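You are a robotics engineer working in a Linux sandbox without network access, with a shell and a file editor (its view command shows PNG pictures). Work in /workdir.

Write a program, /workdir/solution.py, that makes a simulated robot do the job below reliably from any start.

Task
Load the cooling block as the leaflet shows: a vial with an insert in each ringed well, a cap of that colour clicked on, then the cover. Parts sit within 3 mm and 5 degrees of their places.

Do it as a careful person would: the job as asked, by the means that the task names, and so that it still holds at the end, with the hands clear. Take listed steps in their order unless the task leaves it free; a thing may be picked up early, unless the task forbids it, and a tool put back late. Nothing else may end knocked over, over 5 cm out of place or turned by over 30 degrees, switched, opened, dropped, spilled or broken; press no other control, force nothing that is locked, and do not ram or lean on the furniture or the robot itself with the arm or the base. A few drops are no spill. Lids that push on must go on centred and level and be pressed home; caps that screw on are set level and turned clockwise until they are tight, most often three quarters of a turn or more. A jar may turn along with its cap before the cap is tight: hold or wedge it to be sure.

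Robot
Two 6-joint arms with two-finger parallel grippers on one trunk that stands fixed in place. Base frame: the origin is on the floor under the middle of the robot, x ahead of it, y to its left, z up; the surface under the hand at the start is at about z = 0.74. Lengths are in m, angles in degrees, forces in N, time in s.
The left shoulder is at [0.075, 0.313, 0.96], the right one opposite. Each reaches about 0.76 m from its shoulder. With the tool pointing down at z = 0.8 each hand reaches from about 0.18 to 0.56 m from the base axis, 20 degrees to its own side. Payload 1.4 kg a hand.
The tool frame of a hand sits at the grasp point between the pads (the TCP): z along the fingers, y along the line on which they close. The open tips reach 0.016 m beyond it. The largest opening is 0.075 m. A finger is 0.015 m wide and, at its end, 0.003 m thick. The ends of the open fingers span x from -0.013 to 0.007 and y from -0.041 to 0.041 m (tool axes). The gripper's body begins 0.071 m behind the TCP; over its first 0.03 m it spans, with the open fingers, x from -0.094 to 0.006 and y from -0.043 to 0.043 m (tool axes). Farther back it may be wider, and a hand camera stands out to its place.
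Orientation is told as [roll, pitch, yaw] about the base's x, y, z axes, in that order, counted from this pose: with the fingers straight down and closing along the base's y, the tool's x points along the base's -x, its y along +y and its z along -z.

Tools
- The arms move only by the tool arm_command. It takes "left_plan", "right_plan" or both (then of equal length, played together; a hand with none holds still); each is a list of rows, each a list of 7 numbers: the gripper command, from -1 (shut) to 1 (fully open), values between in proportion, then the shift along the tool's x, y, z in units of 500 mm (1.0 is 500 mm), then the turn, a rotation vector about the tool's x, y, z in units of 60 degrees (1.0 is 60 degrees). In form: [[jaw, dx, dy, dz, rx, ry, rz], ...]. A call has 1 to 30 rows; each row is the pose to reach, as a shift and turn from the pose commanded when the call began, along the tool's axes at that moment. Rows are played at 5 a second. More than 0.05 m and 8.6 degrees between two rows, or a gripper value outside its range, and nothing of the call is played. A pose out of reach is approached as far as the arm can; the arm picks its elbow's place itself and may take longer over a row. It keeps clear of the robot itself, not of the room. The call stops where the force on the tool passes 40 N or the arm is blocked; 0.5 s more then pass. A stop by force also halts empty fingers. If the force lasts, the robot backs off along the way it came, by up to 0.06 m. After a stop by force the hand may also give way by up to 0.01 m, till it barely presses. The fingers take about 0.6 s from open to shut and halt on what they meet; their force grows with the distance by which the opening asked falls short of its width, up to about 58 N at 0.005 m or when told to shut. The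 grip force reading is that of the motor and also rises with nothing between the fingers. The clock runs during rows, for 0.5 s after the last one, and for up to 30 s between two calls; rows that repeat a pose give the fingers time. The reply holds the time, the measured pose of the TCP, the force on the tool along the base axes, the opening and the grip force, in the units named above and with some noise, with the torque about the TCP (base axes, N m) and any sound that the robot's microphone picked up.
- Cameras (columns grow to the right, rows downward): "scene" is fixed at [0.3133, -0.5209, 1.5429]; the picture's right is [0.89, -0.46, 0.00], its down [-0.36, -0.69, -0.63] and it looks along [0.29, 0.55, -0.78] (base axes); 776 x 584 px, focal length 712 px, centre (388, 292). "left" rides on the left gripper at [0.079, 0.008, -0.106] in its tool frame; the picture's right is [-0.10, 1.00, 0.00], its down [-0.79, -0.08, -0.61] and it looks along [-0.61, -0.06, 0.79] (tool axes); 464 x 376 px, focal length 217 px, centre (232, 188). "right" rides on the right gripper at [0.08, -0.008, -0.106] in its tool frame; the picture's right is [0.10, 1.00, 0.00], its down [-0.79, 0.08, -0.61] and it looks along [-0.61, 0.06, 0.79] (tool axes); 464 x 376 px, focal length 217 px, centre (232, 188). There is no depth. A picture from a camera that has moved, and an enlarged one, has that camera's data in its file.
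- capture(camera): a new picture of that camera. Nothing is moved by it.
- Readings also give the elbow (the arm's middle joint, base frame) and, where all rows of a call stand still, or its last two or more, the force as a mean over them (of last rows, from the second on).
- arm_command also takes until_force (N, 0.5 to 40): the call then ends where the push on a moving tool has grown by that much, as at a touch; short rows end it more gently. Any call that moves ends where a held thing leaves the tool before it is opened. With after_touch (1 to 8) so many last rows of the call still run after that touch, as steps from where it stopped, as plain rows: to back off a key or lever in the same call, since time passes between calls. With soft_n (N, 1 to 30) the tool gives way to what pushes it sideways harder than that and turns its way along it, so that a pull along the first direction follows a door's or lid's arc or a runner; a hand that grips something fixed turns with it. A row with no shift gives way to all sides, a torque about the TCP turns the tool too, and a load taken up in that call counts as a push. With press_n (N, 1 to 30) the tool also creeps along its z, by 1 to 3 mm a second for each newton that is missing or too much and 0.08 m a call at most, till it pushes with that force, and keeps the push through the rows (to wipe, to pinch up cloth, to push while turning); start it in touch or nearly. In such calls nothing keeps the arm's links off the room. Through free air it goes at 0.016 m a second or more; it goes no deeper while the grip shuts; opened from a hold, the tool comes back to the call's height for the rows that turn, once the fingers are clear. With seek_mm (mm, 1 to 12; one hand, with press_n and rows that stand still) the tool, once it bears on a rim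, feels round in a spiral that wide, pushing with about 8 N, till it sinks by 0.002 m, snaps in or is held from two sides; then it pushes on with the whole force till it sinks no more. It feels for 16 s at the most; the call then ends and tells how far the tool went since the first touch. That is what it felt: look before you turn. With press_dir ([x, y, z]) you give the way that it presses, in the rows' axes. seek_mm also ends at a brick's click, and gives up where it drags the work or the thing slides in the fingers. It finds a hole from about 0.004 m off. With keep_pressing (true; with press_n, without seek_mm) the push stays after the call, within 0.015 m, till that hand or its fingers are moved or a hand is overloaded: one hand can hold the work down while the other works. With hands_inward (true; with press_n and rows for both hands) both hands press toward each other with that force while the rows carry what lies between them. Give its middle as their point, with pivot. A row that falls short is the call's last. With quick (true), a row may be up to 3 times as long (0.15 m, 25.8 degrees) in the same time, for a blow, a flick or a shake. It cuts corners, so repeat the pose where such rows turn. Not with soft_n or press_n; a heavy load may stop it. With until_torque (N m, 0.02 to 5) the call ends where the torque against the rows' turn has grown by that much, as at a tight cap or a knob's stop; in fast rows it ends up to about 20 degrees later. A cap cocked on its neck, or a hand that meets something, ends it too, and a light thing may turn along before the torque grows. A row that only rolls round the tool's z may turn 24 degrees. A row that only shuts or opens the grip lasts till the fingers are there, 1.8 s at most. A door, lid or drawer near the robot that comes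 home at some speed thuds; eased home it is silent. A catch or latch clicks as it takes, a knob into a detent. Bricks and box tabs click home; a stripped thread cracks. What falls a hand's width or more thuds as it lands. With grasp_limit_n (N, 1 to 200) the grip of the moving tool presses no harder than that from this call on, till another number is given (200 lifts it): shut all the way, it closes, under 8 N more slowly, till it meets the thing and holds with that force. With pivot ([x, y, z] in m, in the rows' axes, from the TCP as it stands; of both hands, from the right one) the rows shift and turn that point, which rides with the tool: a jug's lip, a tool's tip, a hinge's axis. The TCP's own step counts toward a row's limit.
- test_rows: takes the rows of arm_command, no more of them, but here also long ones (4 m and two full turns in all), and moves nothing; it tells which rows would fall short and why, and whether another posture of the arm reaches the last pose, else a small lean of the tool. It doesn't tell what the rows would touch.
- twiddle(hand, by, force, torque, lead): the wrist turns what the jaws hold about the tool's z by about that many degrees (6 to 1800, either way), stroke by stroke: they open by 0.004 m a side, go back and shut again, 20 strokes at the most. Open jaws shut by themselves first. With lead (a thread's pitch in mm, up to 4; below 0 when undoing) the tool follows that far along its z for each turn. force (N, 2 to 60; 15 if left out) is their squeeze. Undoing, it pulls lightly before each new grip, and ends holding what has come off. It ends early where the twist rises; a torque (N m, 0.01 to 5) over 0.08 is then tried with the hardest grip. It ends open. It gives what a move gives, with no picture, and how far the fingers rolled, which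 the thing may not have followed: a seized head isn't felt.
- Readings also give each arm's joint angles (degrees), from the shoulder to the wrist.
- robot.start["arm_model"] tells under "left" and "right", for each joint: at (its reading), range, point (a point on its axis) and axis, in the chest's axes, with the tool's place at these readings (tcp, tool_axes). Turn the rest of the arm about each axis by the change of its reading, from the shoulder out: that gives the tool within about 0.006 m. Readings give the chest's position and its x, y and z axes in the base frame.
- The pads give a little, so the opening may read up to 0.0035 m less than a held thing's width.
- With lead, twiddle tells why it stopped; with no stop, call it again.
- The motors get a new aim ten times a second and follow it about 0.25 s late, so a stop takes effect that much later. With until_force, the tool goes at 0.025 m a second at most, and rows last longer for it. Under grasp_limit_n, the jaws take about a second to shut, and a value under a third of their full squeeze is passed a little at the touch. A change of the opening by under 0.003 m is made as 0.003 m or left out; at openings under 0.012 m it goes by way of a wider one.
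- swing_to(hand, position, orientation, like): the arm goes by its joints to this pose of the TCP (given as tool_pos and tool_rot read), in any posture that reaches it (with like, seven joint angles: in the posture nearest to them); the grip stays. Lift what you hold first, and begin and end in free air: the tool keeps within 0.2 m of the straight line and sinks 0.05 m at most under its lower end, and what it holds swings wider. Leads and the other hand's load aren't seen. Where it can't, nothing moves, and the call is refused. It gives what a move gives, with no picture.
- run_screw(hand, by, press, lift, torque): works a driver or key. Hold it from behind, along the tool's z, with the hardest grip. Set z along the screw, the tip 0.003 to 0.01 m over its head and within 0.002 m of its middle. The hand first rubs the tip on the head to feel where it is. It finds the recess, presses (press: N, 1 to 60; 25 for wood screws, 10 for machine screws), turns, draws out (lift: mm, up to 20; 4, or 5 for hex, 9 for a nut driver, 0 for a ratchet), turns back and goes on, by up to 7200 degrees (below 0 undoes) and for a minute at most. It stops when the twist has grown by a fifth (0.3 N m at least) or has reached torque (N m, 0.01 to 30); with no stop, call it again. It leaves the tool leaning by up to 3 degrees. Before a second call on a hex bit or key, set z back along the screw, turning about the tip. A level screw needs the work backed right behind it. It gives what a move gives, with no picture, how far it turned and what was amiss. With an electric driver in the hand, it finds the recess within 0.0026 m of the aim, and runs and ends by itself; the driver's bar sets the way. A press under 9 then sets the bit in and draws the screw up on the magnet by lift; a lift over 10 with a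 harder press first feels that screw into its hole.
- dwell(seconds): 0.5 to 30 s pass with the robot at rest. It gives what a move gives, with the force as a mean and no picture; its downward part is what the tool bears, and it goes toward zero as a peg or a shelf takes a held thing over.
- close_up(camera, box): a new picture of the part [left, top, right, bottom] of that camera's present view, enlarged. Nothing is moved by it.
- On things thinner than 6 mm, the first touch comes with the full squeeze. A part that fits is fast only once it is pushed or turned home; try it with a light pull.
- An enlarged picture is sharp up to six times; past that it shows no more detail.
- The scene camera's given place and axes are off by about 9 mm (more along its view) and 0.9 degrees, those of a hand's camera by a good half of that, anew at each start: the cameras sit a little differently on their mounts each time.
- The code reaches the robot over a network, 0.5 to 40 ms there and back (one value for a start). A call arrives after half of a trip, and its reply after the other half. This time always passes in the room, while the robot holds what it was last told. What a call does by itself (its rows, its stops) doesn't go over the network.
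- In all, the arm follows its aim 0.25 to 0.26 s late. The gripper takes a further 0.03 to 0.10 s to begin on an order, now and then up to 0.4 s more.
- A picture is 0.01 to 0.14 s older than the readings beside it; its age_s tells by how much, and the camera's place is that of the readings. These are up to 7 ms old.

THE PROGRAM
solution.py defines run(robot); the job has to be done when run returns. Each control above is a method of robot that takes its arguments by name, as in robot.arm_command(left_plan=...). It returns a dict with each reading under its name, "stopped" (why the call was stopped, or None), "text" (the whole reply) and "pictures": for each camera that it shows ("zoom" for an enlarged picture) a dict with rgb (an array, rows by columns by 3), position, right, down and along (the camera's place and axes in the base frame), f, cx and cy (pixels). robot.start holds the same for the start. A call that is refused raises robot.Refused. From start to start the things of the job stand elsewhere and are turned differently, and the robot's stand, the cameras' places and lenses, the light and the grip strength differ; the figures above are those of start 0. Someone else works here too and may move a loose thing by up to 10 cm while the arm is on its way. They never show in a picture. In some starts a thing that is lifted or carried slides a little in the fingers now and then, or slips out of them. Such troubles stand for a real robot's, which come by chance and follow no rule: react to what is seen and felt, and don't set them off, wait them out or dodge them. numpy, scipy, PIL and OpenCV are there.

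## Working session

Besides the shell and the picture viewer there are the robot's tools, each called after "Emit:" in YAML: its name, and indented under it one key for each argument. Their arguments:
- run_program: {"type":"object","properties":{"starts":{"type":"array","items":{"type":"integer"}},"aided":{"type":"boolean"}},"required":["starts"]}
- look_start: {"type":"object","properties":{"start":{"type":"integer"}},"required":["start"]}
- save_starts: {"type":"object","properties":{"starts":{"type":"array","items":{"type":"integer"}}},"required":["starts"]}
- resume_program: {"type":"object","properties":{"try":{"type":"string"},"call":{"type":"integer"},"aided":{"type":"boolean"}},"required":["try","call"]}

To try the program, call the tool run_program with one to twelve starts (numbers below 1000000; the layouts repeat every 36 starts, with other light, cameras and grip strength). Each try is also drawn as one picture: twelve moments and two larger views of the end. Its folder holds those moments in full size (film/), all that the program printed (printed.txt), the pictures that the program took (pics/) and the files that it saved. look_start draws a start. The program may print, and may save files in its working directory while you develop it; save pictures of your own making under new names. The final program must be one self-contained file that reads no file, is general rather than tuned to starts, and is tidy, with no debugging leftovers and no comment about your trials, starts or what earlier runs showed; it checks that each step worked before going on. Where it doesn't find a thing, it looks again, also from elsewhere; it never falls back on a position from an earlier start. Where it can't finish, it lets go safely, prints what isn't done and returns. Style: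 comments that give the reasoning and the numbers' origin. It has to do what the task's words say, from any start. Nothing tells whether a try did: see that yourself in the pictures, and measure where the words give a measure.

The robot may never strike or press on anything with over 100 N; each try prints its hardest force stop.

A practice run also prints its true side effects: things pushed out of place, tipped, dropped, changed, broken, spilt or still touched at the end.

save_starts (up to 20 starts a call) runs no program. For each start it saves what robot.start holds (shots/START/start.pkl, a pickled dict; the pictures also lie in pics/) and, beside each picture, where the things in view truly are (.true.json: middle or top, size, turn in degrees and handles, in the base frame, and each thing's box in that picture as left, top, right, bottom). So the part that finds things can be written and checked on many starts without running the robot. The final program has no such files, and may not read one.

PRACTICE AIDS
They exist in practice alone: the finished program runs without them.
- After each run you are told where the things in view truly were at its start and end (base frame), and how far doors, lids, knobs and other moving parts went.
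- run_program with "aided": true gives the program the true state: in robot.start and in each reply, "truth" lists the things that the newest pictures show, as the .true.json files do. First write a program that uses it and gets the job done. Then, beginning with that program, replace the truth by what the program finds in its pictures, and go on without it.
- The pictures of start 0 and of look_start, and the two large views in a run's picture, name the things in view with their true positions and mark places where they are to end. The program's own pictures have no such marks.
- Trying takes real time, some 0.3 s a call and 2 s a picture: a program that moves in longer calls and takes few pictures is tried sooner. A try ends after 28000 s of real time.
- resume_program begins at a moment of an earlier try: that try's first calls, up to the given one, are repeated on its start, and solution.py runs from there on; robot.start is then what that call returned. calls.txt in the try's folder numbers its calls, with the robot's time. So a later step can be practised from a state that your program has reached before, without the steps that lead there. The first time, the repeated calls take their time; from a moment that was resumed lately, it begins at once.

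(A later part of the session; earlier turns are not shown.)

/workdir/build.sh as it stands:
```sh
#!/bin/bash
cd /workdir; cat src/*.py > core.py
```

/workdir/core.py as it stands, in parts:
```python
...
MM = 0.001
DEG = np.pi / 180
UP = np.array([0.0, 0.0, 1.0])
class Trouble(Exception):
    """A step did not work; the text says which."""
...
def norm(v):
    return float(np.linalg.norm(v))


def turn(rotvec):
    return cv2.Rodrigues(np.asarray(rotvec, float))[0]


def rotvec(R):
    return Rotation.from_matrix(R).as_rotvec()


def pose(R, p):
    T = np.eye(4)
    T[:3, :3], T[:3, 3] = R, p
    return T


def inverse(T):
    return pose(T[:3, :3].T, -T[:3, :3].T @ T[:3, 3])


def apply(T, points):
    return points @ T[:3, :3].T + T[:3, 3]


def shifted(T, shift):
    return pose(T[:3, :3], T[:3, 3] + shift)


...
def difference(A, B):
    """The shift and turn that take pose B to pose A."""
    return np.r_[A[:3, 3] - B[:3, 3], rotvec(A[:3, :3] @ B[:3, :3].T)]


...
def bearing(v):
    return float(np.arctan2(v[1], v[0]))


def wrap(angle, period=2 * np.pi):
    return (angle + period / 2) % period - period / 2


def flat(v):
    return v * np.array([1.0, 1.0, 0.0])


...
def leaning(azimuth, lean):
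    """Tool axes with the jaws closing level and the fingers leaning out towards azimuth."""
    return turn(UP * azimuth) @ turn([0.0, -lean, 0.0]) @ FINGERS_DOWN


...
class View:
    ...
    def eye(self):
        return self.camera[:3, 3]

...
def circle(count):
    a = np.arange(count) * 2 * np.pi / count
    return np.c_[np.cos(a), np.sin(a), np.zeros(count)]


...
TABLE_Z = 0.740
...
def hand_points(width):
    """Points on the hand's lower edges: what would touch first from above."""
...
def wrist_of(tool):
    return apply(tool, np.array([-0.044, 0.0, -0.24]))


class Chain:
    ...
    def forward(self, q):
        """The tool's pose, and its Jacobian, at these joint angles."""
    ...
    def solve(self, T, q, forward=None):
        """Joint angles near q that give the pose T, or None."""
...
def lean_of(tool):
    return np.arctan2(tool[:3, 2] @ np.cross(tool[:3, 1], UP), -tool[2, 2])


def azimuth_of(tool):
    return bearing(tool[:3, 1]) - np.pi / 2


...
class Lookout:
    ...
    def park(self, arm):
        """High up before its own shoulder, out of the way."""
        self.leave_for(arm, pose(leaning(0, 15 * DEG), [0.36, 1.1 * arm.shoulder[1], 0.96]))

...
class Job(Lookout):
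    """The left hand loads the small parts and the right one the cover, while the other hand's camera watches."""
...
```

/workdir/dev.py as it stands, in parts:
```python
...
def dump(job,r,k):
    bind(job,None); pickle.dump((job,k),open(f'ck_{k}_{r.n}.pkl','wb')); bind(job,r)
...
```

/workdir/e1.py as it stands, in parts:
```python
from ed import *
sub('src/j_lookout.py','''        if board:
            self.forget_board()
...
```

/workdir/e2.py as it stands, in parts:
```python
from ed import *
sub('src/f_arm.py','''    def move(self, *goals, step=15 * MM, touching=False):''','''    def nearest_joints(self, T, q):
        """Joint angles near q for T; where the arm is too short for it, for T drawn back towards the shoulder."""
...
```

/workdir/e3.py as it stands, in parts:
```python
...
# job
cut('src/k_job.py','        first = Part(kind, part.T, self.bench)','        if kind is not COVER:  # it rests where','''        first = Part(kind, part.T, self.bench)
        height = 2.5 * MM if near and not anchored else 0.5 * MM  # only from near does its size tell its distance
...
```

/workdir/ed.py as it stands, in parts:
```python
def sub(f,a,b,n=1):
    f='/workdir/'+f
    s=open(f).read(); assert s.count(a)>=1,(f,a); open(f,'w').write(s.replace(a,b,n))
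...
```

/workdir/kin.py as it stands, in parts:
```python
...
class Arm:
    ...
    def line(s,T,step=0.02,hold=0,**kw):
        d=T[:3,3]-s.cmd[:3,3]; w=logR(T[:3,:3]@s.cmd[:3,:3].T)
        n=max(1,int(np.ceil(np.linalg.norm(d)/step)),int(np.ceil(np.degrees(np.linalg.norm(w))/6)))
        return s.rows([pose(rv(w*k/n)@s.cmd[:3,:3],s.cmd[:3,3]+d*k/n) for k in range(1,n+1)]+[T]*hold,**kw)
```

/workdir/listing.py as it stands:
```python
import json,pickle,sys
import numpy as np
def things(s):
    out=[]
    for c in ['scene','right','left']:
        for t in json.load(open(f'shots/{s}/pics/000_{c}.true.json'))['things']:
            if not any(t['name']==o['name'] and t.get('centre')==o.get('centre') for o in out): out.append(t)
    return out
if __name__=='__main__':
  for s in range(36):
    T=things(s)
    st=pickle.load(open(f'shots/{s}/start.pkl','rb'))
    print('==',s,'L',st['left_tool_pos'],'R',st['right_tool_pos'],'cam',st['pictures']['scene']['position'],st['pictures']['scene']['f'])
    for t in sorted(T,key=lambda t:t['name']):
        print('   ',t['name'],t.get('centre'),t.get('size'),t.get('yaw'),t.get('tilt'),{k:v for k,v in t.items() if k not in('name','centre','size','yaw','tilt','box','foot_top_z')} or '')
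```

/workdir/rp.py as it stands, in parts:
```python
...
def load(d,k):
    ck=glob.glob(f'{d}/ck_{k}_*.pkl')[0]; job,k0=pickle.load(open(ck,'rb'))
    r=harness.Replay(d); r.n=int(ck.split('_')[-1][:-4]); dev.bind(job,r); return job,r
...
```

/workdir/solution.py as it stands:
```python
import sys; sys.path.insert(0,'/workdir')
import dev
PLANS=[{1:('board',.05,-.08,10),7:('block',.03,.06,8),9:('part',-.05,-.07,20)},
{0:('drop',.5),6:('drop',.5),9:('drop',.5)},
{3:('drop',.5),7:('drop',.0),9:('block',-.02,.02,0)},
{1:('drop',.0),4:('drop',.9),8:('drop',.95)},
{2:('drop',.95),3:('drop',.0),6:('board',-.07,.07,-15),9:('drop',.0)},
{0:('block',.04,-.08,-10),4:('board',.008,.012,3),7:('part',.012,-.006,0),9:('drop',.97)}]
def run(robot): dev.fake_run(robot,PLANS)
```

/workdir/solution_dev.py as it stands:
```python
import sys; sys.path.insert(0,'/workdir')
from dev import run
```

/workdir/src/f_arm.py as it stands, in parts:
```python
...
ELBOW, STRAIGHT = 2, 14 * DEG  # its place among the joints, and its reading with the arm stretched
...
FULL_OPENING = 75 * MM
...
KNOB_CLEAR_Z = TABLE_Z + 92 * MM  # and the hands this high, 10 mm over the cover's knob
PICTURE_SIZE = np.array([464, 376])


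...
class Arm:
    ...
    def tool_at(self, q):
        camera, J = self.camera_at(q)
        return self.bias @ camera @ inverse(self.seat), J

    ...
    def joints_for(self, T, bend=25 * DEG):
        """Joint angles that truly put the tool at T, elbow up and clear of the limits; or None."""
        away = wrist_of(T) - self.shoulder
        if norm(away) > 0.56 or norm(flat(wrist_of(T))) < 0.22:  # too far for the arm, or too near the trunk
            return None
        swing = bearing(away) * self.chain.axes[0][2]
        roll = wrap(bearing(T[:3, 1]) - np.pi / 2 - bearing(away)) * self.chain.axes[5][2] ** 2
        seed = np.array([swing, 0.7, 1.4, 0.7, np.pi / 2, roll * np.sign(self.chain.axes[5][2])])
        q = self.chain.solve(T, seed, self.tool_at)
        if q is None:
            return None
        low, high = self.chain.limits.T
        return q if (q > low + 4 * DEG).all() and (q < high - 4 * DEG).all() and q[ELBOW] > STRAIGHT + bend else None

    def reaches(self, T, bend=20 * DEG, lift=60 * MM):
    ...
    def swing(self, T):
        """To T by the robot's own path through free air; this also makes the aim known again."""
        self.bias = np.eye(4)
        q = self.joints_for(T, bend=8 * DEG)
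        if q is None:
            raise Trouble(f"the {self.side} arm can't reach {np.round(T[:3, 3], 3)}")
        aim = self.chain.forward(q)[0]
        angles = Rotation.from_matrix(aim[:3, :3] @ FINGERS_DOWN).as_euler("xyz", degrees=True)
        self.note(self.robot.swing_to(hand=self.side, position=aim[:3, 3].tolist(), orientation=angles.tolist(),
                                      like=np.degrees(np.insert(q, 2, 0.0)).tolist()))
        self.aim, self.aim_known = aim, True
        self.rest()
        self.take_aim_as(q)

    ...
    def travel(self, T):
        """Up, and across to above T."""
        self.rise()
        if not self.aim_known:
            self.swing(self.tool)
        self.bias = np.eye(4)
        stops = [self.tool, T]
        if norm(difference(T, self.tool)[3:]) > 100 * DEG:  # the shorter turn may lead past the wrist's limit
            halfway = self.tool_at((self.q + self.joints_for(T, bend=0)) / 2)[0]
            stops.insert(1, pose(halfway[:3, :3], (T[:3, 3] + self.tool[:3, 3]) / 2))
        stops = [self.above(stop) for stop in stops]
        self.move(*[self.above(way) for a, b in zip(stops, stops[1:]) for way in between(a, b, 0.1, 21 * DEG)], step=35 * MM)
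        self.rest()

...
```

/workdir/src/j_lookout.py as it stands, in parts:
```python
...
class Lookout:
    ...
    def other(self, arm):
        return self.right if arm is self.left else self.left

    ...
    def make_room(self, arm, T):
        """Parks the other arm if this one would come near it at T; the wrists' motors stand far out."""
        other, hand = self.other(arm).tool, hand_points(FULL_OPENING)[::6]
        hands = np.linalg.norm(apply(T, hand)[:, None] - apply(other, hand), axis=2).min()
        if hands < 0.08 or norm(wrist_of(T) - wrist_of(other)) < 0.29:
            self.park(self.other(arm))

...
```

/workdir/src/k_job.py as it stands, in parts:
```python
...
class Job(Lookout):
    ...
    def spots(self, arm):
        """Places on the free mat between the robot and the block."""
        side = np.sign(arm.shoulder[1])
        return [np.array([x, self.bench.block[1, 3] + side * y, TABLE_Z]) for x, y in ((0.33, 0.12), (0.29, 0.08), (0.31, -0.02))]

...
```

View /workdir/v/m.png

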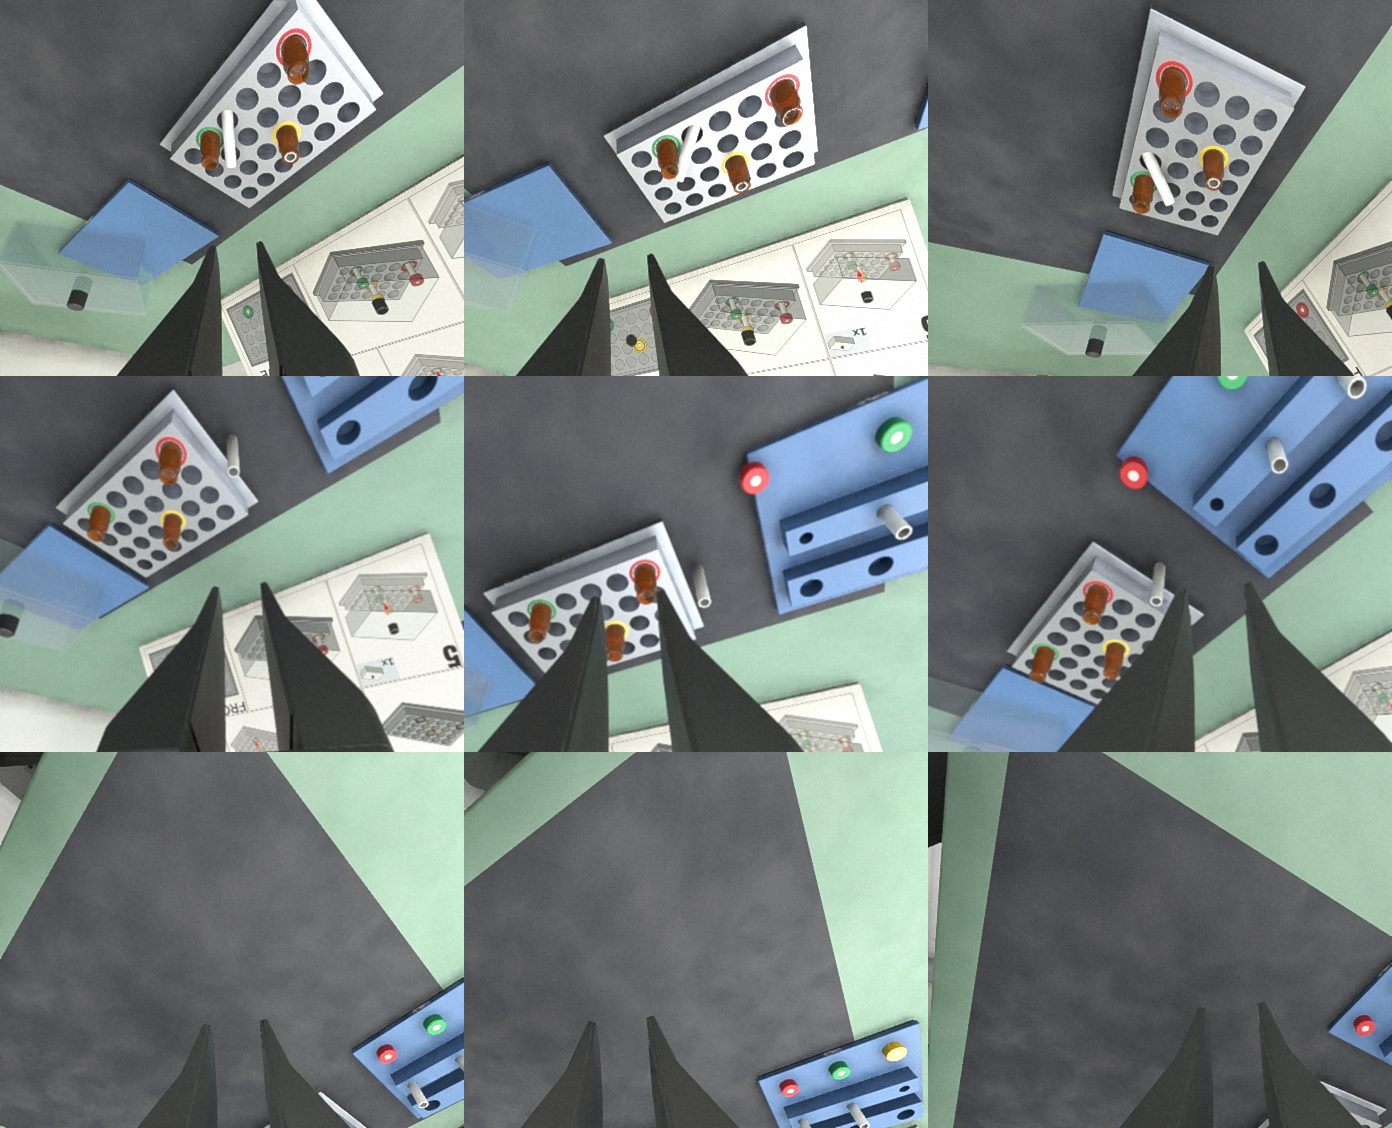

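```bash
cd /workdir && cat > e9.py <<'E'
import sys; sys.path.insert(0,'/workdir')
import numpy as np,pickle,core
from core import *
def run(robot):
    job=Job(robot); job.park(job.right); arm=job.left
    arm.swing(pose(leaning(0,20*DEG),[0.36,0.25,0.9]))
    rng=np.random.default_rng(0); out=[]
    while len(out)<500:
        T=pose(leaning(rng.uniform(-170,80)*DEG,rng.uniform(-45,55)*DEG),[rng.uniform(.2,.42),rng.uniform(-.15,.35),rng.choice([.75,.83])])
        w=wrist_of(T)
        if not .14<norm(flat(w))<.36 or norm(w-arm.shoulder)>.56: continue
        swing=bearing(w-arm.shoulder)*arm.chain.axes[0][2]
        roll = wrap(bearing(T[:3, 1]) - np.pi / 2 - bearing(w-arm.shoulder))
        q=arm.chain.solve(T,np.array([swing,.7,1.4,.7,np.pi/2,roll*np.sign(arm.chain.axes[5][2])]))
        if q is None or (q<arm.chain.limits[:,0]+.05).any() or (q>arm.chain.limits[:,1]-.05).any(): continue
        mid=arm.chain.forward((q+arm.q)/2)[0]
        rows=[]
        for P in (shifted(mid,.03*UP),shifted(T,.06*UP),T):
            S=inverse(arm.aim)@P; rows.append([1,*(S[:3,3]/.5).tolist(),*(rotvec(S[:3,:3])/(60*DEG)).tolist()])
        try: r=robot.test_rows(left_plan=rows); t=r['text']
        except robot.Refused as e: t='REFUSED '+str(e); r={}
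        if len(out)<4: print(r)
        out.append((T,q,t))
    pickle.dump((out,arm.chain),open('/workdir/v/trunk.pkl','wb'))
E
cp solution.py solution_fake.py; printf "import sys; sys.path.insert(0,'/workdir')\nfrom e9 import run\n" > solution.py
```

```text
(no output)
```

Emit:
run_program:
  starts: [0]

```text
start 0: the program ran to its end; ended at 6 s after 504 calls; force stops 0; side effects: none; picture: runs/030_start0/film.png
truly, at the start (base frame, m): amber vial middle [0.581, 0.2, 0.77], turned -91.0 degrees; vial insert middle [0.537, 0.201, 0.768], turned -91.0 degrees; amber vial middle [0.581, 0.155, 0.77], turned -91.0 degrees; vial insert middle [0.537, 0.156, 0.768], turned -91.0 degrees; amber vial middle [0.56, 0.124, 0.77], turned 93.0 degrees; vial insert middle [0.536, 0.111, 0.768], turned -91.0 degrees; clear block cover middle [0.538, -0.215, 0.781], turned 4.0 degrees; red snap cap middle [0.503, 0.091, 0.752], turned 25.0 degrees; yellow snap cap middle [0.497, 0.201, 0.752], turned -91.0 degrees; green snap cap middle [0.497, 0.156, 0.752], turned -91.0 degrees; vial cooling block middle [0.54, -0.06, 0.753], turned -90.0 degrees; cover board middle [0.482, -0.275, 0.744], turned -95.0 degrees; vial board middle [0.545, 0.156, 0.752], turned -91.0 degrees
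truly, at the end (base frame, m): amber vial middle [0.581, 0.2, 0.77], turned -91.0 degrees; vial insert middle [0.537, 0.201, 0.768], turned -91.0 degrees; amber vial middle [0.581, 0.155, 0.77], turned -91.0 degrees; vial insert middle [0.537, 0.156, 0.768], turned -91.0 degrees; amber vial middle [0.56, 0.124, 0.77], turned 93.0 degrees; vial insert middle [0.536, 0.111, 0.768], turned -91.0 degrees; clear block cover middle [0.538, -0.215, 0.781], turned 4.0 degrees; red snap cap middle [0.503, 0.091, 0.752], turned 25.0 degrees; yellow snap cap middle [0.497, 0.201, 0.752], turned -91.0 degrees; green snap cap middle [0.497, 0.156, 0.752], turned -91.0 degrees; cover board middle [0.482, -0.275, 0.744], turned -95.0 degrees; vial board middle [0.545, 0.156, 0.752], turned -91.0 degrees; yellow duster middle [0.658, 0.346, 0.757], its own corners [[0.551, 0.416, 0.741], [0.554, 0.314, 0.741], [0.747, 0.337, 0.741], [0.698, 0.455, 0.741]], 33% lying open; vial cooling block middle [0.54, -0.06, 0.753], turned -90.0 degrees
{'stopped': None, 'text': "left hand would fall short: row 3 (row 3: the arm would meet the robot's body; short by 0.039 m and 0.0 degrees; no clear posture reaches the last pose from here)", 'left hand would fall short': "row 3 (row 3: the arm would meet the robot's body; short by 0.039 m and 0.0 degrees; no clear posture reaches the last pose from here)", 'pictures': {}}
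{'stopped': None, 'text': "left hand would fall short: row 2, 3 (row 2: the arm would meet the robot's body; short by 0.026 m and 6.0 degrees; no clear posture reaches the last pose from here; it does with the tool turned by [3.0, 30.0, 1.0] degrees about the base axes)", 'left hand would fall short': "row 2, 3 (row 2: the arm would meet the robot's body; short by 0.026 m and 6.0 degrees; no clear posture reaches the last pose from here; it does with the tool turned by [3.0, 30.0, 1.0] degrees about the base axes)", 'pictures': {}}
{'stopped': None, 'text': 'every row is in reach', 'every row is in reach': '', 'pictures': {}}
{'stopped': None, 'text': 'every row is in reach', 'every row is in reach': '', 'pictures': {}}
```

```bash
cd /workdir && cp solution_dev.py solution.py && cat > t40.py <<'E'
import pickle,numpy as np,re,collections,core
from core import *
out,chain=pickle.load(open('v/trunk.pkl','rb'))
print(collections.Counter(re.sub(r'[-\d.]+','',t)[:90] for _,_,t in out).most_common())
bad=np.array(["robot's body" in t for _,_,t in out]); ok=np.array(['every row' in t for _,_,t in out])
def pts(q):
    R,p=np.eye(3),np.zeros(3); P=[]
    for i in range(6):
        pt=R@chain.points[i]+p; P.append(pt); R=R@turn(chain.axes[i]*(q[i]-chain.home[i])); p=pt-R@chain.points[i]
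    return np.array(P)
W=np.array([wrist_of(T) for T,_,_ in out]); P=np.array([pts(q) for _,q,_ in out])
import matplotlib; matplotlib.use('Agg'); import matplotlib.pyplot as plt
f,a=plt.subplots(1,3,figsize=(16,6))
for ax,X in zip(a,(W,P[:,3],P[:,4])):
    ax.scatter(*X[ok,:2].T,c='g',s=10); ax.scatter(*X[bad,:2].T,c='r',s=10); ax.scatter(*X[~bad&~ok,:2].T,c='b',s=10); ax.set_aspect(1); ax.grid()
plt.savefig('v/m.png',bbox_inches='tight')
E
python t40.py
```

```text
[('every row is in reach', 368), ("left hand would fall short: row  (row : the arm would meet the robot's body; short by  m a", 80), ("left hand would fall short: row ,  (row : the arm would meet the robot's body; short by  m", 48), ('left hand would fall short: row  (row : joint  at its end ( is at the shoulder); short by ', 3), ('left hand would fall short: row ,  (row : joint  at its end ( is at the shoulder); short b', 1)]Traceback (most recent call last):
  File "/workdir/t40.py", line 12, in <module>
    import matplotlib; matplotlib.use('Agg'); import matplotlib.pyplot as plt
    ^^^^^^^^^^^^^^^^^
ModuleNotFoundError: No module named 'matplotlib'
```

```bash
cd /workdir && sed -i '/^import matplotlib/,$d' t40.py && cat >> t40.py <<'E'
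import cv2
ims=[]
for X in (W,P[:,3],P[:,4]):
    im=np.full((700,450,3),255,np.uint8)
    for g in np.arange(-.3,.5,.05):
        cv2.line(im,(int(g*1000),0),(int(g*1000),700),(220,220,220)); cv2.line(im,(0,int(400-g*1000)),(450,int(400-g*1000)),(220,220,220) if abs(g)>.01 else (0,0,0))
    for x,b,o in zip(X,bad,ok): cv2.circle(im,(int(x[0]*1000),int(400-x[1]*1000)),3,(0,0,255) if b else (0,160,0) if o else (255,0,0),-1)
    ims.append(im)
cv2.imwrite('v/m.png',np.hstack(ims))
E
python t40.py
```

```text
[('every row is in reach', 368), ("left hand would fall short: row  (row : the arm would meet the robot's body; short by  m a", 80), ("left hand would fall short: row ,  (row : the arm would meet the robot's body; short by  m", 48), ('left hand would fall short: row  (row : joint  at its end ( is at the shoulder); short by ', 3), ('left hand would fall short: row ,  (row : joint  at its end ( is at the shoulder); short b', 1)]
```

View /workdir/v/m.png

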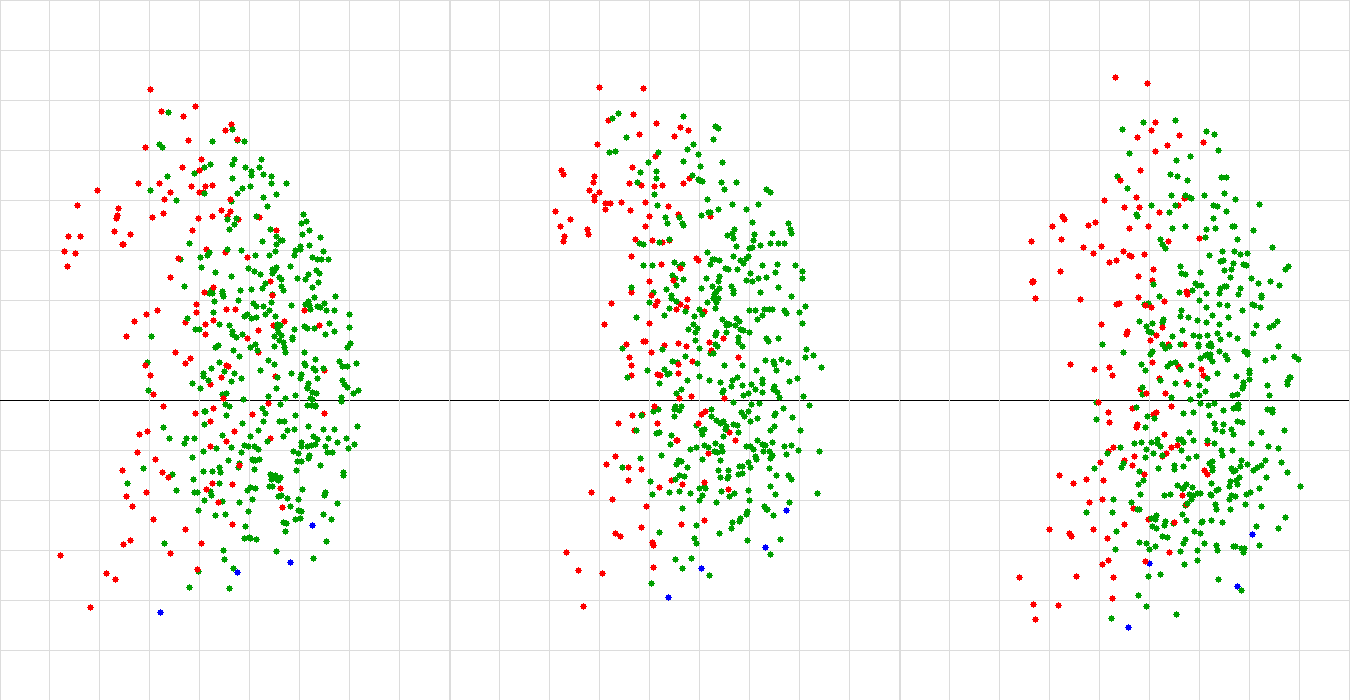

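```bash
cd /workdir && cat >> t40.py <<'E'
hp=hand_points(.075)
T_=np.array([T for T,_,_ in out]); Q=np.array([q for _,q,_ in out])
feats={'tcpx':T_[:,0,3],'tcpz':T_[:,2,3],'handminx':np.array([apply(T,hp)[:,0].min() for T in T_]),'lean':np.array([lean_of(T) for T in T_])/DEG,'wz':W[:,2],'wx':W[:,0],
 'handminz':np.array([apply(T,hp)[:,2].min() for T in T_]),**{f'q{i}':Q[:,i]/DEG for i in range(6)},'tcpy':T_[:,1,3]}
for k,v in feats.items():
    best=max(((((v*s<t*s)==bad)[bad|ok]).mean(),t,s) for t in v for s in (1,-1)); print(k,np.round(best,3))
ims=[]
for a,b in (('handminx','handminz'),('tcpx','lean'),('q2','q3')):
    im=np.full((600,450,3),255,np.uint8); x,y=feats[a],feats[b]; print(a,x.min(),x.max(),b,y.min(),y.max())
    for u,v,b_,o in zip((x-x.min())/np.ptp(x),(y-y.min())/np.ptp(y),bad,ok): cv2.circle(im,(int(10+u*430),int(590-v*580)),3,(0,0,255) if b_ else (0,160,0) if o else (255,0,0),-1)
    ims.append(im)
cv2.imwrite('v/m.png',np.hstack(ims))
E
python t40.py | tail -17
```

```text
tcpx [0.802 0.225 1.   ]
tcpz [ 0.742  0.83  -1.   ]
handminx [0.847 0.15  1.   ]
lean [ 0.742 54.77  -1.   ]
wz [0.744 0.898 1.   ]
wx [0.819 0.192 1.   ]
handminz [ 0.748  0.815 -1.   ]
q0 [ 0.774 70.92  -1.   ]
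q1 [ 0.766 -8.018  1.   ]
q2 [  0.792 152.561  -1.   ]
q3 [  0.744 -58.173   1.   ]
q4 [ 0.752 59.47   1.   ]
q5 [  0.742 113.965  -1.   ]
tcpy [ 0.742  0.342 -1.   ]
handminx 0.04389314437474853 0.3056934230855055 handminz 0.7206135822693097 0.8153493257637511
tcpx 0.20007246576200832 0.4194822936243908 lean -44.528064283999555 54.77004843937994
q2 33.774790749935136 172.08925717883037 q3 -64.08245808447273 83.86493298636074
```

```bash
cd /workdir && cat > t41.py <<'E'
import pickle,numpy as np,re,collections,core
from core import *
from scipy.optimize import differential_evolution
out,chain=pickle.load(open('v/trunk.pkl','rb'))
bad=np.array(["robot's body" in t for _,_,t in out]); ok=np.array(['every row' in t for _,_,t in out])
T_=np.array([T for T,_,_ in out]); Q=np.array([q for _,q,_ in out])
hp=hand_points(.075)[::3]
H=np.array([np.r_[apply(T,hp),[wrist_of(T)]] for T in T_])
rad=np.linalg.norm(H[...,:2],axis=2).min(1)
def acc(v): return max(((((v*s<t*s)==bad)[bad|ok]).mean(),t,s) for t in v for s in (1,-1))
print('radius',acc(rad))
folded=Q[:,2]>150*DEG
print('folded',bad[folded].mean(),folded.sum())
for k in np.argsort(T_[:,0,3]):
    if not folded[k] and (bad[k] and H[k,:,0].min()>.15): print(T_[k,:3,3].round(3),round(azimuth_of(T_[k])/DEG),round(lean_of(T_[k])/DEG),(Q[k]/DEG).round(),H[k,:,0].min().round(3),wrist_of(T_[k]).round(2),re.findall(r'short: row ([\d, ]+)',out[k][2]),re.findall(r'short by ([\d.]+)',out[k][2]))
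E
python t41.py
```

```text
radius (np.float64(0.7923387096774194), np.float64(0.17468915702470275), 1)
folded 0.6338028169014085 71
[0.201 0.011 0.75 ] 64 -36 [ 40.  36. 141.  -7.  56. 108.] 0.153 [0.28 0.17 0.92] ['2, 3 '] ['0.01']
[0.207 0.024 0.75 ] -57 -23 [61. 57. 82. 63. 89.  4.] 0.156 [ 0.28 -0.09  0.95] ['3 '] ['0.058']
[0.215 0.022 0.75 ] -153 39 [  48.   37.  116.   39.   52. -109.] 0.157 [0.32 0.07 0.96] ['3 '] ['0.025']
[ 0.215 -0.088  0.75 ] -133 52 [ 54.  44. 109.  13.  40. -72.] 0.164 [0.32 0.03 0.93] ['3 '] ['0.015']
[ 0.218 -0.079  0.75 ] -110 52 [ 55.  37. 129. -23.  50. -41.] 0.159 [0.27 0.07 0.93] ['3 '] ['0.044']
[ 0.22  -0.073  0.75 ] -151 40 [ 56.  47.  96.  40.  50. -95.] 0.161 [ 0.32 -0.01  0.96] ['3 '] ['0.018']
[0.227 0.098 0.75 ] -88 22 [ 47.  18. 147.  -1.  76. -39.] 0.157 [0.23 0.15 0.99] ['3 '] ['0.055']
[0.233 0.02  0.75 ] -136 34 [ 48.  33. 122.  24.  56. -87.] 0.161 [0.3  0.09 0.97] ['3 '] ['0.021']
[0.242 0.008 0.75 ] -107 -2 [ 64.  41. 105.  35.  91. -44.] 0.156 [ 0.23 -0.04  0.99] ['2, 3 '] ['0.005']
[0.243 0.073 0.83 ] -105 -20 [ 64.  34. 103.  59. 103. -39.] 0.157 [ 0.21 -0.05  1.04] ['3 '] ['0.012']
[ 0.249 -0.009  0.75 ] -116 -9 [ 67.  48.  95.  44.  97. -49.] 0.151 [ 0.21 -0.08  0.98] ['2, 3 '] ['0.015']
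[ 0.264 -0.006  0.75 ] -145 12 [ 58.  38. 109.  33.  78. -87.] 0.164 [ 0.27 -0.    0.99] ['3 '] ['0.036']
[0.264 0.114 0.75 ] -149 0 [ 51.  24. 136.  20.  90. -97.] 0.153 [0.23 0.09 0.99] ['3 '] ['0.06']
[ 0.268 -0.108  0.75 ] -156 1 [ 68.  55.  77.  48.  89. -88.] 0.159 [ 0.23 -0.12  0.99] ['3 '] ['0.055']
[ 0.278 -0.04   0.75 ] -13 12 [57. 43. 99. 29. 98. 43.] 0.157 [ 0.27 -0.04  0.99] ['3 '] ['0.019']
[ 0.282 -0.031  0.83 ] -132 -33 [ 72.  54.  72.  71. 118. -56.] 0.162 [ 0.17 -0.15  1.01] ['3 '] ['0.029']
[0.286 0.068 0.75 ] 35 33 [ 55.  32. 123.  25. 123.  90.] 0.153 [0.21 0.02 0.98] ['2, 3 '] ['0.004']
[ 0.293 -0.076  0.75 ] -11 23 [ 61.  45.  97.  23. 107.  47.] 0.153 [ 0.24 -0.07  0.99] ['3 '] ['0.044']
[0.295 0.231 0.75 ] -134 -44 [ 52.  40. 145.   3. 133. -79.] 0.158 [0.16 0.09 0.89] ['3 '] ['0.023']
[ 0.309 -0.067  0.75 ] 21 34 [ 63.  50.  89.  37. 124.  82.] 0.161 [ 0.22 -0.1   0.97] ['2, 3 '] ['0.006']
[0.311 0.04  0.83 ] -17 43 [ 54.  11. 137.  -5. 114.  29.] 0.157 [0.19 0.08 1.04] ['3 '] ['0.011']
[0.314 0.026 0.83 ] 12 49 [ 62.  22. 122.  18. 137.  66.] 0.153 [ 0.16 -0.01  1.02] ['3 '] ['0.03']
```

```bash
cd /workdir && cat >> t41.py <<'E'
print()
C=np.array([[0,0,0],[-.094,-.055,-.1],[-.094,.055,-.1],[.101,-.024,-.112],[.101,.024,-.112],[-.044,0,-.24]])
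X=np.array([apply(T,C)[:,0].min() for T in T_])
for t in (.16,.165,.17,.175):
  for e in (140,145,150):
    for name,x in (('all',H[...,0].min(1)),('few',X)):
        r=(x>t)&(Q[:,2]<e*DEG); print(t,e,name,'passes bad',(r&bad).sum(),'refuses ok',(~r&ok).sum())
E
python t41.py | tail -24
```

```text
0.16 140 all passes bad 6 refuses ok 109
0.16 140 few passes bad 15 refuses ok 102
0.16 145 all passes bad 6 refuses ok 97
0.16 145 few passes bad 16 refuses ok 87
0.16 150 all passes bad 6 refuses ok 93
0.16 150 few passes bad 17 refuses ok 83
0.165 140 all passes bad 0 refuses ok 117
0.165 140 few passes bad 8 refuses ok 109
0.165 145 all passes bad 0 refuses ok 106
0.165 145 few passes bad 9 refuses ok 96
0.165 150 all passes bad 0 refuses ok 102
0.165 150 few passes bad 10 refuses ok 92
0.17 140 all passes bad 0 refuses ok 124
0.17 140 few passes bad 6 refuses ok 115
0.17 145 all passes bad 0 refuses ok 115
0.17 145 few passes bad 7 refuses ok 102
0.17 150 all passes bad 0 refuses ok 112
0.17 150 few passes bad 8 refuses ok 98
0.175 140 all passes bad 0 refuses ok 137
0.175 140 few passes bad 4 refuses ok 127
0.175 145 all passes bad 0 refuses ok 130
0.175 145 few passes bad 4 refuses ok 116
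0.175 150 all passes bad 0 refuses ok 127
0.175 150 few passes bad 4 refuses ok 113
```

```bash
cd /workdir && cat ed.py; cat t17.py; python - <<'E'
from ed import *
f='src/f_arm.py'
sub(f,'''PICTURE_SIZE = np.array([464, 376])
''','''TRUNK_X, FOLDED = 0.17, 148 * DEG  # the robot keeps the hand in front of this, and the elbow's reading below that
PICTURE_SIZE = np.array([464, 376])
OPEN_HAND = hand_points(FULL_OPENING)[::3]
''')
sub(f,'''        if norm(away) > 0.56 or norm(flat(wrist_of(T))) < 0.22:  # too far for the arm, or too near the trunk
            return None
        swing = bearing(away) * self.chain.axes[0][2]
        roll = wrap(bearing(T[:3, 1]) - np.pi / 2 - bearing(away)) * self.chain.axes[5][2] ** 2
        seed = np.array([swing, 0.7, 1.4, 0.7, np.pi / 2, roll * np.sign(self.chain.axes[5][2])])
        q = self.chain.solve(T, seed, self.tool_at)
        if q is None:
            return None
        low, high = self.chain.limits.T
        return q if (q > low + 4 * DEG).all() and (q < high - 4 * DEG).all() and q[ELBOW] > STRAIGHT + bend else None
''','''        if norm(away) > 0.56:  # the stretched arm's length
            return None
        roll = wrap(bearing(T[:3, 1]) - np.pi / 2 - bearing(away))
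        seed = np.array([bearing(away) * self.chain.axes[0][2], 0.7, 1.4, 0.7, np.pi / 2, roll * np.sign(self.chain.axes[5][2])])
        q = self.chain.solve(T, seed, self.tool_at)
        if q is None or not STRAIGHT + bend < q[ELBOW] < FOLDED + 4 * DEG - bend / 6:
            return None
        read = self.chain.forward(q)[0]
        room = min(apply(read, OPEN_HAND)[:, 0].min(), wrist_of(read)[0]) - TRUNK_X
        low, high = self.chain.limits.T
        return q if room > 0.02 * bend - 8 * MM and np.minimum(q - low, high - q).min() > bend / 6 else None
''')
sub(f,'''        """Joint angles that truly put the tool at T, elbow up and clear of the limits; or None."""''',
'''        """Joint angles that truly put the tool at T; or None. The margins to all limits grow with the elbow's least bend."""''')
sub(f,'''        """To T by the robot's own path through free air; this also makes the aim known again."""
        self.bias = np.eye(4)
        q = self.joints_for(T, bend=8 * DEG)
        if q is None:
            raise Trouble(f"the {self.side} arm can't reach {np.round(T[:3, 3], 3)}")
        aim = self.chain.forward(q)[0]
''','''        """To T by the robot's own path through free air."""
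        self.bias = np.eye(4)
        q = self.joints_for(T, bend=8 * DEG)
        if q is None:
            raise Trouble(f"the {self.side} arm can't reach {np.round(T[:3, 3], 3)}")
        self.swing_joints(q)

    def swing_joints(self, q):
        """Rows count from the aim, which a stop leaves unknown; a swing sets it anew."""
        aim = self.chain.forward(q)[0]
''')
sub(f,'''            self.swing(self.tool)
''','''            self.swing_joints(self.q)
''')
sub(f,'''        if norm(difference(T, self.tool)[3:]) > 100 * DEG:  # the shorter turn may lead past the wrist's limit
            halfway = self.tool_at((self.q + self.joints_for(T, bend=0)) / 2)[0]
''','''        q = self.joints_for(T, bend=0)
        if q is not None and np.abs(q - self.q).max() > 100 * DEG:  # the shorter turn may lead past the wrist's limit
            halfway = self.tool_at((self.q + q) / 2)[0]
''')
f='src/j_lookout.py'
sub(f,'''        other, hand = self.other(arm).tool, hand_points(FULL_OPENING)[::6]
        hands = np.linalg.norm(apply(T, hand)[:, None] - apply(other, hand), axis=2).min()
''','''        other = self.other(arm).tool
        hands = np.linalg.norm(apply(T, OPEN_HAND)[:, None] - apply(other, OPEN_HAND), axis=2).min()
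''')
E
./build.sh
```

```text
def sub(f,a,b,n=1):
    f='/workdir/'+f
    s=open(f).read(); assert s.count(a)>=1,(f,a); open(f,'w').write(s.replace(a,b,n))
def cut(f,a,b,new):
    """replace from marker a up to (not including) marker b; b None = end"""
    f='/workdir/'+f
    s=open(f).read(); i=s.index(a); j=len(s) if b is None else s.index(b,i+1); open(f,'w').write(s[:i]+new+s[j:])
import pickle,sys,time
from core import *
from listing import things
np.set_printoptions(precision=2,suppress=True,linewidth=200)
class R: pass
import os; SGN=int(os.environ.get('SGN',90))
def setup(s):
    r=R(); r.start=pickle.load(open(f'shots/{s}/start.pkl','rb')); job=Job(r); b=job.bench
    T=things(s); get=lambda n:[t for t in T if t['name']==n]
    if not get('vial board') or not get('vial cooling block'): return None
    k=get('vial cooling block')[0]; b.block=pose(turn(UP*k['yaw']*DEG),[*k['centre'][:2],BLOCK_TOP_Z]); b.rings=dict(red=0,yellow=14,green=4); b.wall_x=b.block[0,3]+.095
    k=get('vial board')[0]; b.board=Board(pose(turn(UP*k['yaw']*DEG),[*k['centre'][:2],BOARD_TOP_Z]))
    for t in T:
        n=t['name']; kind={'amber vial':VIAL,'vial insert':INSERT}.get(n) or (CAPS[n.split()[0]] if 'snap' in n else None)
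        if kind:
            axis=UP if t['tilt']<20 else heading((t['yaw']+SGN)*DEG)
            c=np.array(t['centre']); c[2]=(0.748+kind.length/2) if t['tilt']<20 else TABLE_Z+kind.radius
            b.parts.append(Part(kind,axis_frame(axis,c-axis*kind.length/2),b))
        if n=='clear block cover': b.parts.append(Cover(pose(turn(UP*t['yaw']*DEG),np.array(t['centre'])-0.0355*UP),b))
    return job
def simulate(job,name,kind,colour,out):
    arm=job.right if kind is COVER else job.left; b=job.bench
    def pick(arm,g):
        out.append(f"{kind.name[:3]}:sw{wrap(azimuth_of(g.tool)-bearing(g.part.middle-arm.shoulder))/DEG:.0f},l{lean_of(g.tool)/DEG:.0f},g{g.gap()*1000:.1f}"+("SK" if g.skew else "")+("END" if g.ends else ""))
        arm.ln=lean_of(g.tool); arm.held,arm.grip=g.part,g.grip; b.parts.remove(g.part); return True
    def set_down(arm):
        T=way_down(arm,arm.held,arm.grip,arm.ln,job.spots(arm)); p=arm.held; P=T@arm.grip; a=P[:3,2]
        out.append(f"->down(sw{wrap(azimuth_of(T)-bearing(T[:3,3]-arm.shoulder))/DEG:.0f},l{lean_of(T)/DEG:.0f},az{a[2]:.2f})")
        m=flat(apply(P,p.kind.length/2*UP))
        if kind is COVER: p.T=P
        elif a[2]>.7: p.T=pose(np.eye(3),m+TABLE_Z*UP)
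        else: a=unit(flat(a)); p.T=axis_frame(a,m+(TABLE_Z+kind.radius)*UP-a*kind.length/2)
        b.parts.append(p); arm.held=None
    job.pick,job.set_down=pick,set_down; job.find=lambda k,l:job.loose(k)
    mouth,host=job.place_of(kind,colour)
    job.fetch(arm,kind,mouth,host)
    T=next(T for T in (way_in(arm,arm.held,arm.grip,mouth,host,x) for x in (False,True)) if T is not None)
    out[-1]+=f">{wrap(azimuth_of(T)-bearing(mouth-arm.shoulder))/DEG:.0f},{lean_of(T)/DEG:.0f},b{arm.joints_for(T,0)[2]/DEG-14:.0f}"
    p=arm.held; arm.held=None; p.T=pose(np.eye(3),mouth-{VIAL:.018,INSERT:.0425}.get(kind,.0075)*UP); b.parts.append(p); job.loaded.setdefault(colour,[]).append(p)
if __name__=='__main__':
  for s in map(int,sys.argv[1:]) if len(sys.argv)>1 else range(36):
    job=setup(s)
    if not job: continue
    out=[]; t=time.time()
    for step in job.steps():
        try: simulate(job,*step,out)
        except Exception as e: out.append(f'FAIL {step[0]} {e!r}'); break
    print(s,round(time.time()-t),' '.join(out),flush=True)
```

```bash
cd /workdir && python - <<'E'
from ed import *
f='src/k_job.py'
sub(f,'''        return [np.array([x, self.bench.block[1, 3] + side * y, TABLE_Z]) for x, y in ((0.33, 0.12), (0.29, 0.08), (0.31, -0.02))]''',
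'''        places = ((0.34, 0.12), (0.32, 0.08), (0.33, 0.0), (0.32, 0.2), (0.32, 0.32), (0.33, -0.08))
        return [np.array([x, self.bench.block[1, 3] + side * y, TABLE_Z]) for x, y in places]''')
sub('t17.py','for x in (False,True))','for x in (0,1,2))')
E
./build.sh; (python t17.py $(seq 0 17) > v/a.txt &  python t17.py $(seq 18 35) > v/b.txt; wait); cat v/a.txt v/b.txt | awk '{printf "%s %s ",$1,$2; for(i=3;i<=NF;i++){ if ($i ~ /down|FAIL|END|SK/ || $i ~ /g-?[0-2]\./ || $i ~ /b[12][0-9]$/ || $(i-1) ~ /down/ || $(i+1) ~ /down/) printf "%s ",$i }; print "" }'
```

```text
0 14 
1 5 via:sw-77,l40,g5.6 ->down(sw83,l-47,az1.00) via:sw0,l24,g70.3>5,24,b77 
2 5 
3 8 
4 9 via:sw-71,l28,g7.8 ->down(sw-85,l28,az-0.00) via:sw-85,l-35,g12.8>5,55,b108 
5 5 
6 5 
7 14 
8 5 
9 5 
10 16 via:sw-59,l40,g2.3 ->down(sw83,l-47,az1.00) via:sw0,l28,g69.7>5,28,b56 
11 8 
12 5 
13 6 gre:sw20,l32,g1.7>5,32,b38 
14 5 
15 5 
16 11 
17 5 
18 14 
19 17 via:sw-53,l28,g6.8SK ->down(sw-87,l28,az0.00) via:sw95,l-35,g12.8>5,55,b97 
20 14 
21 5 
22 5 
23 5 
24 5 
25 5 
27 5 
29 6 
30 6 
31 5 
32 8 via:sw-57,l28,g6.8 ->down(sw-87,l28,az0.00) via:sw95,l-35,g3.2>5,55,b116 
33 5 
34 5 
35 6 yel:sw100,l28,g3.9 ->down(sw83,l-38,az0.91) yel:sw0,l24,g4.3>5,24,b54 
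```

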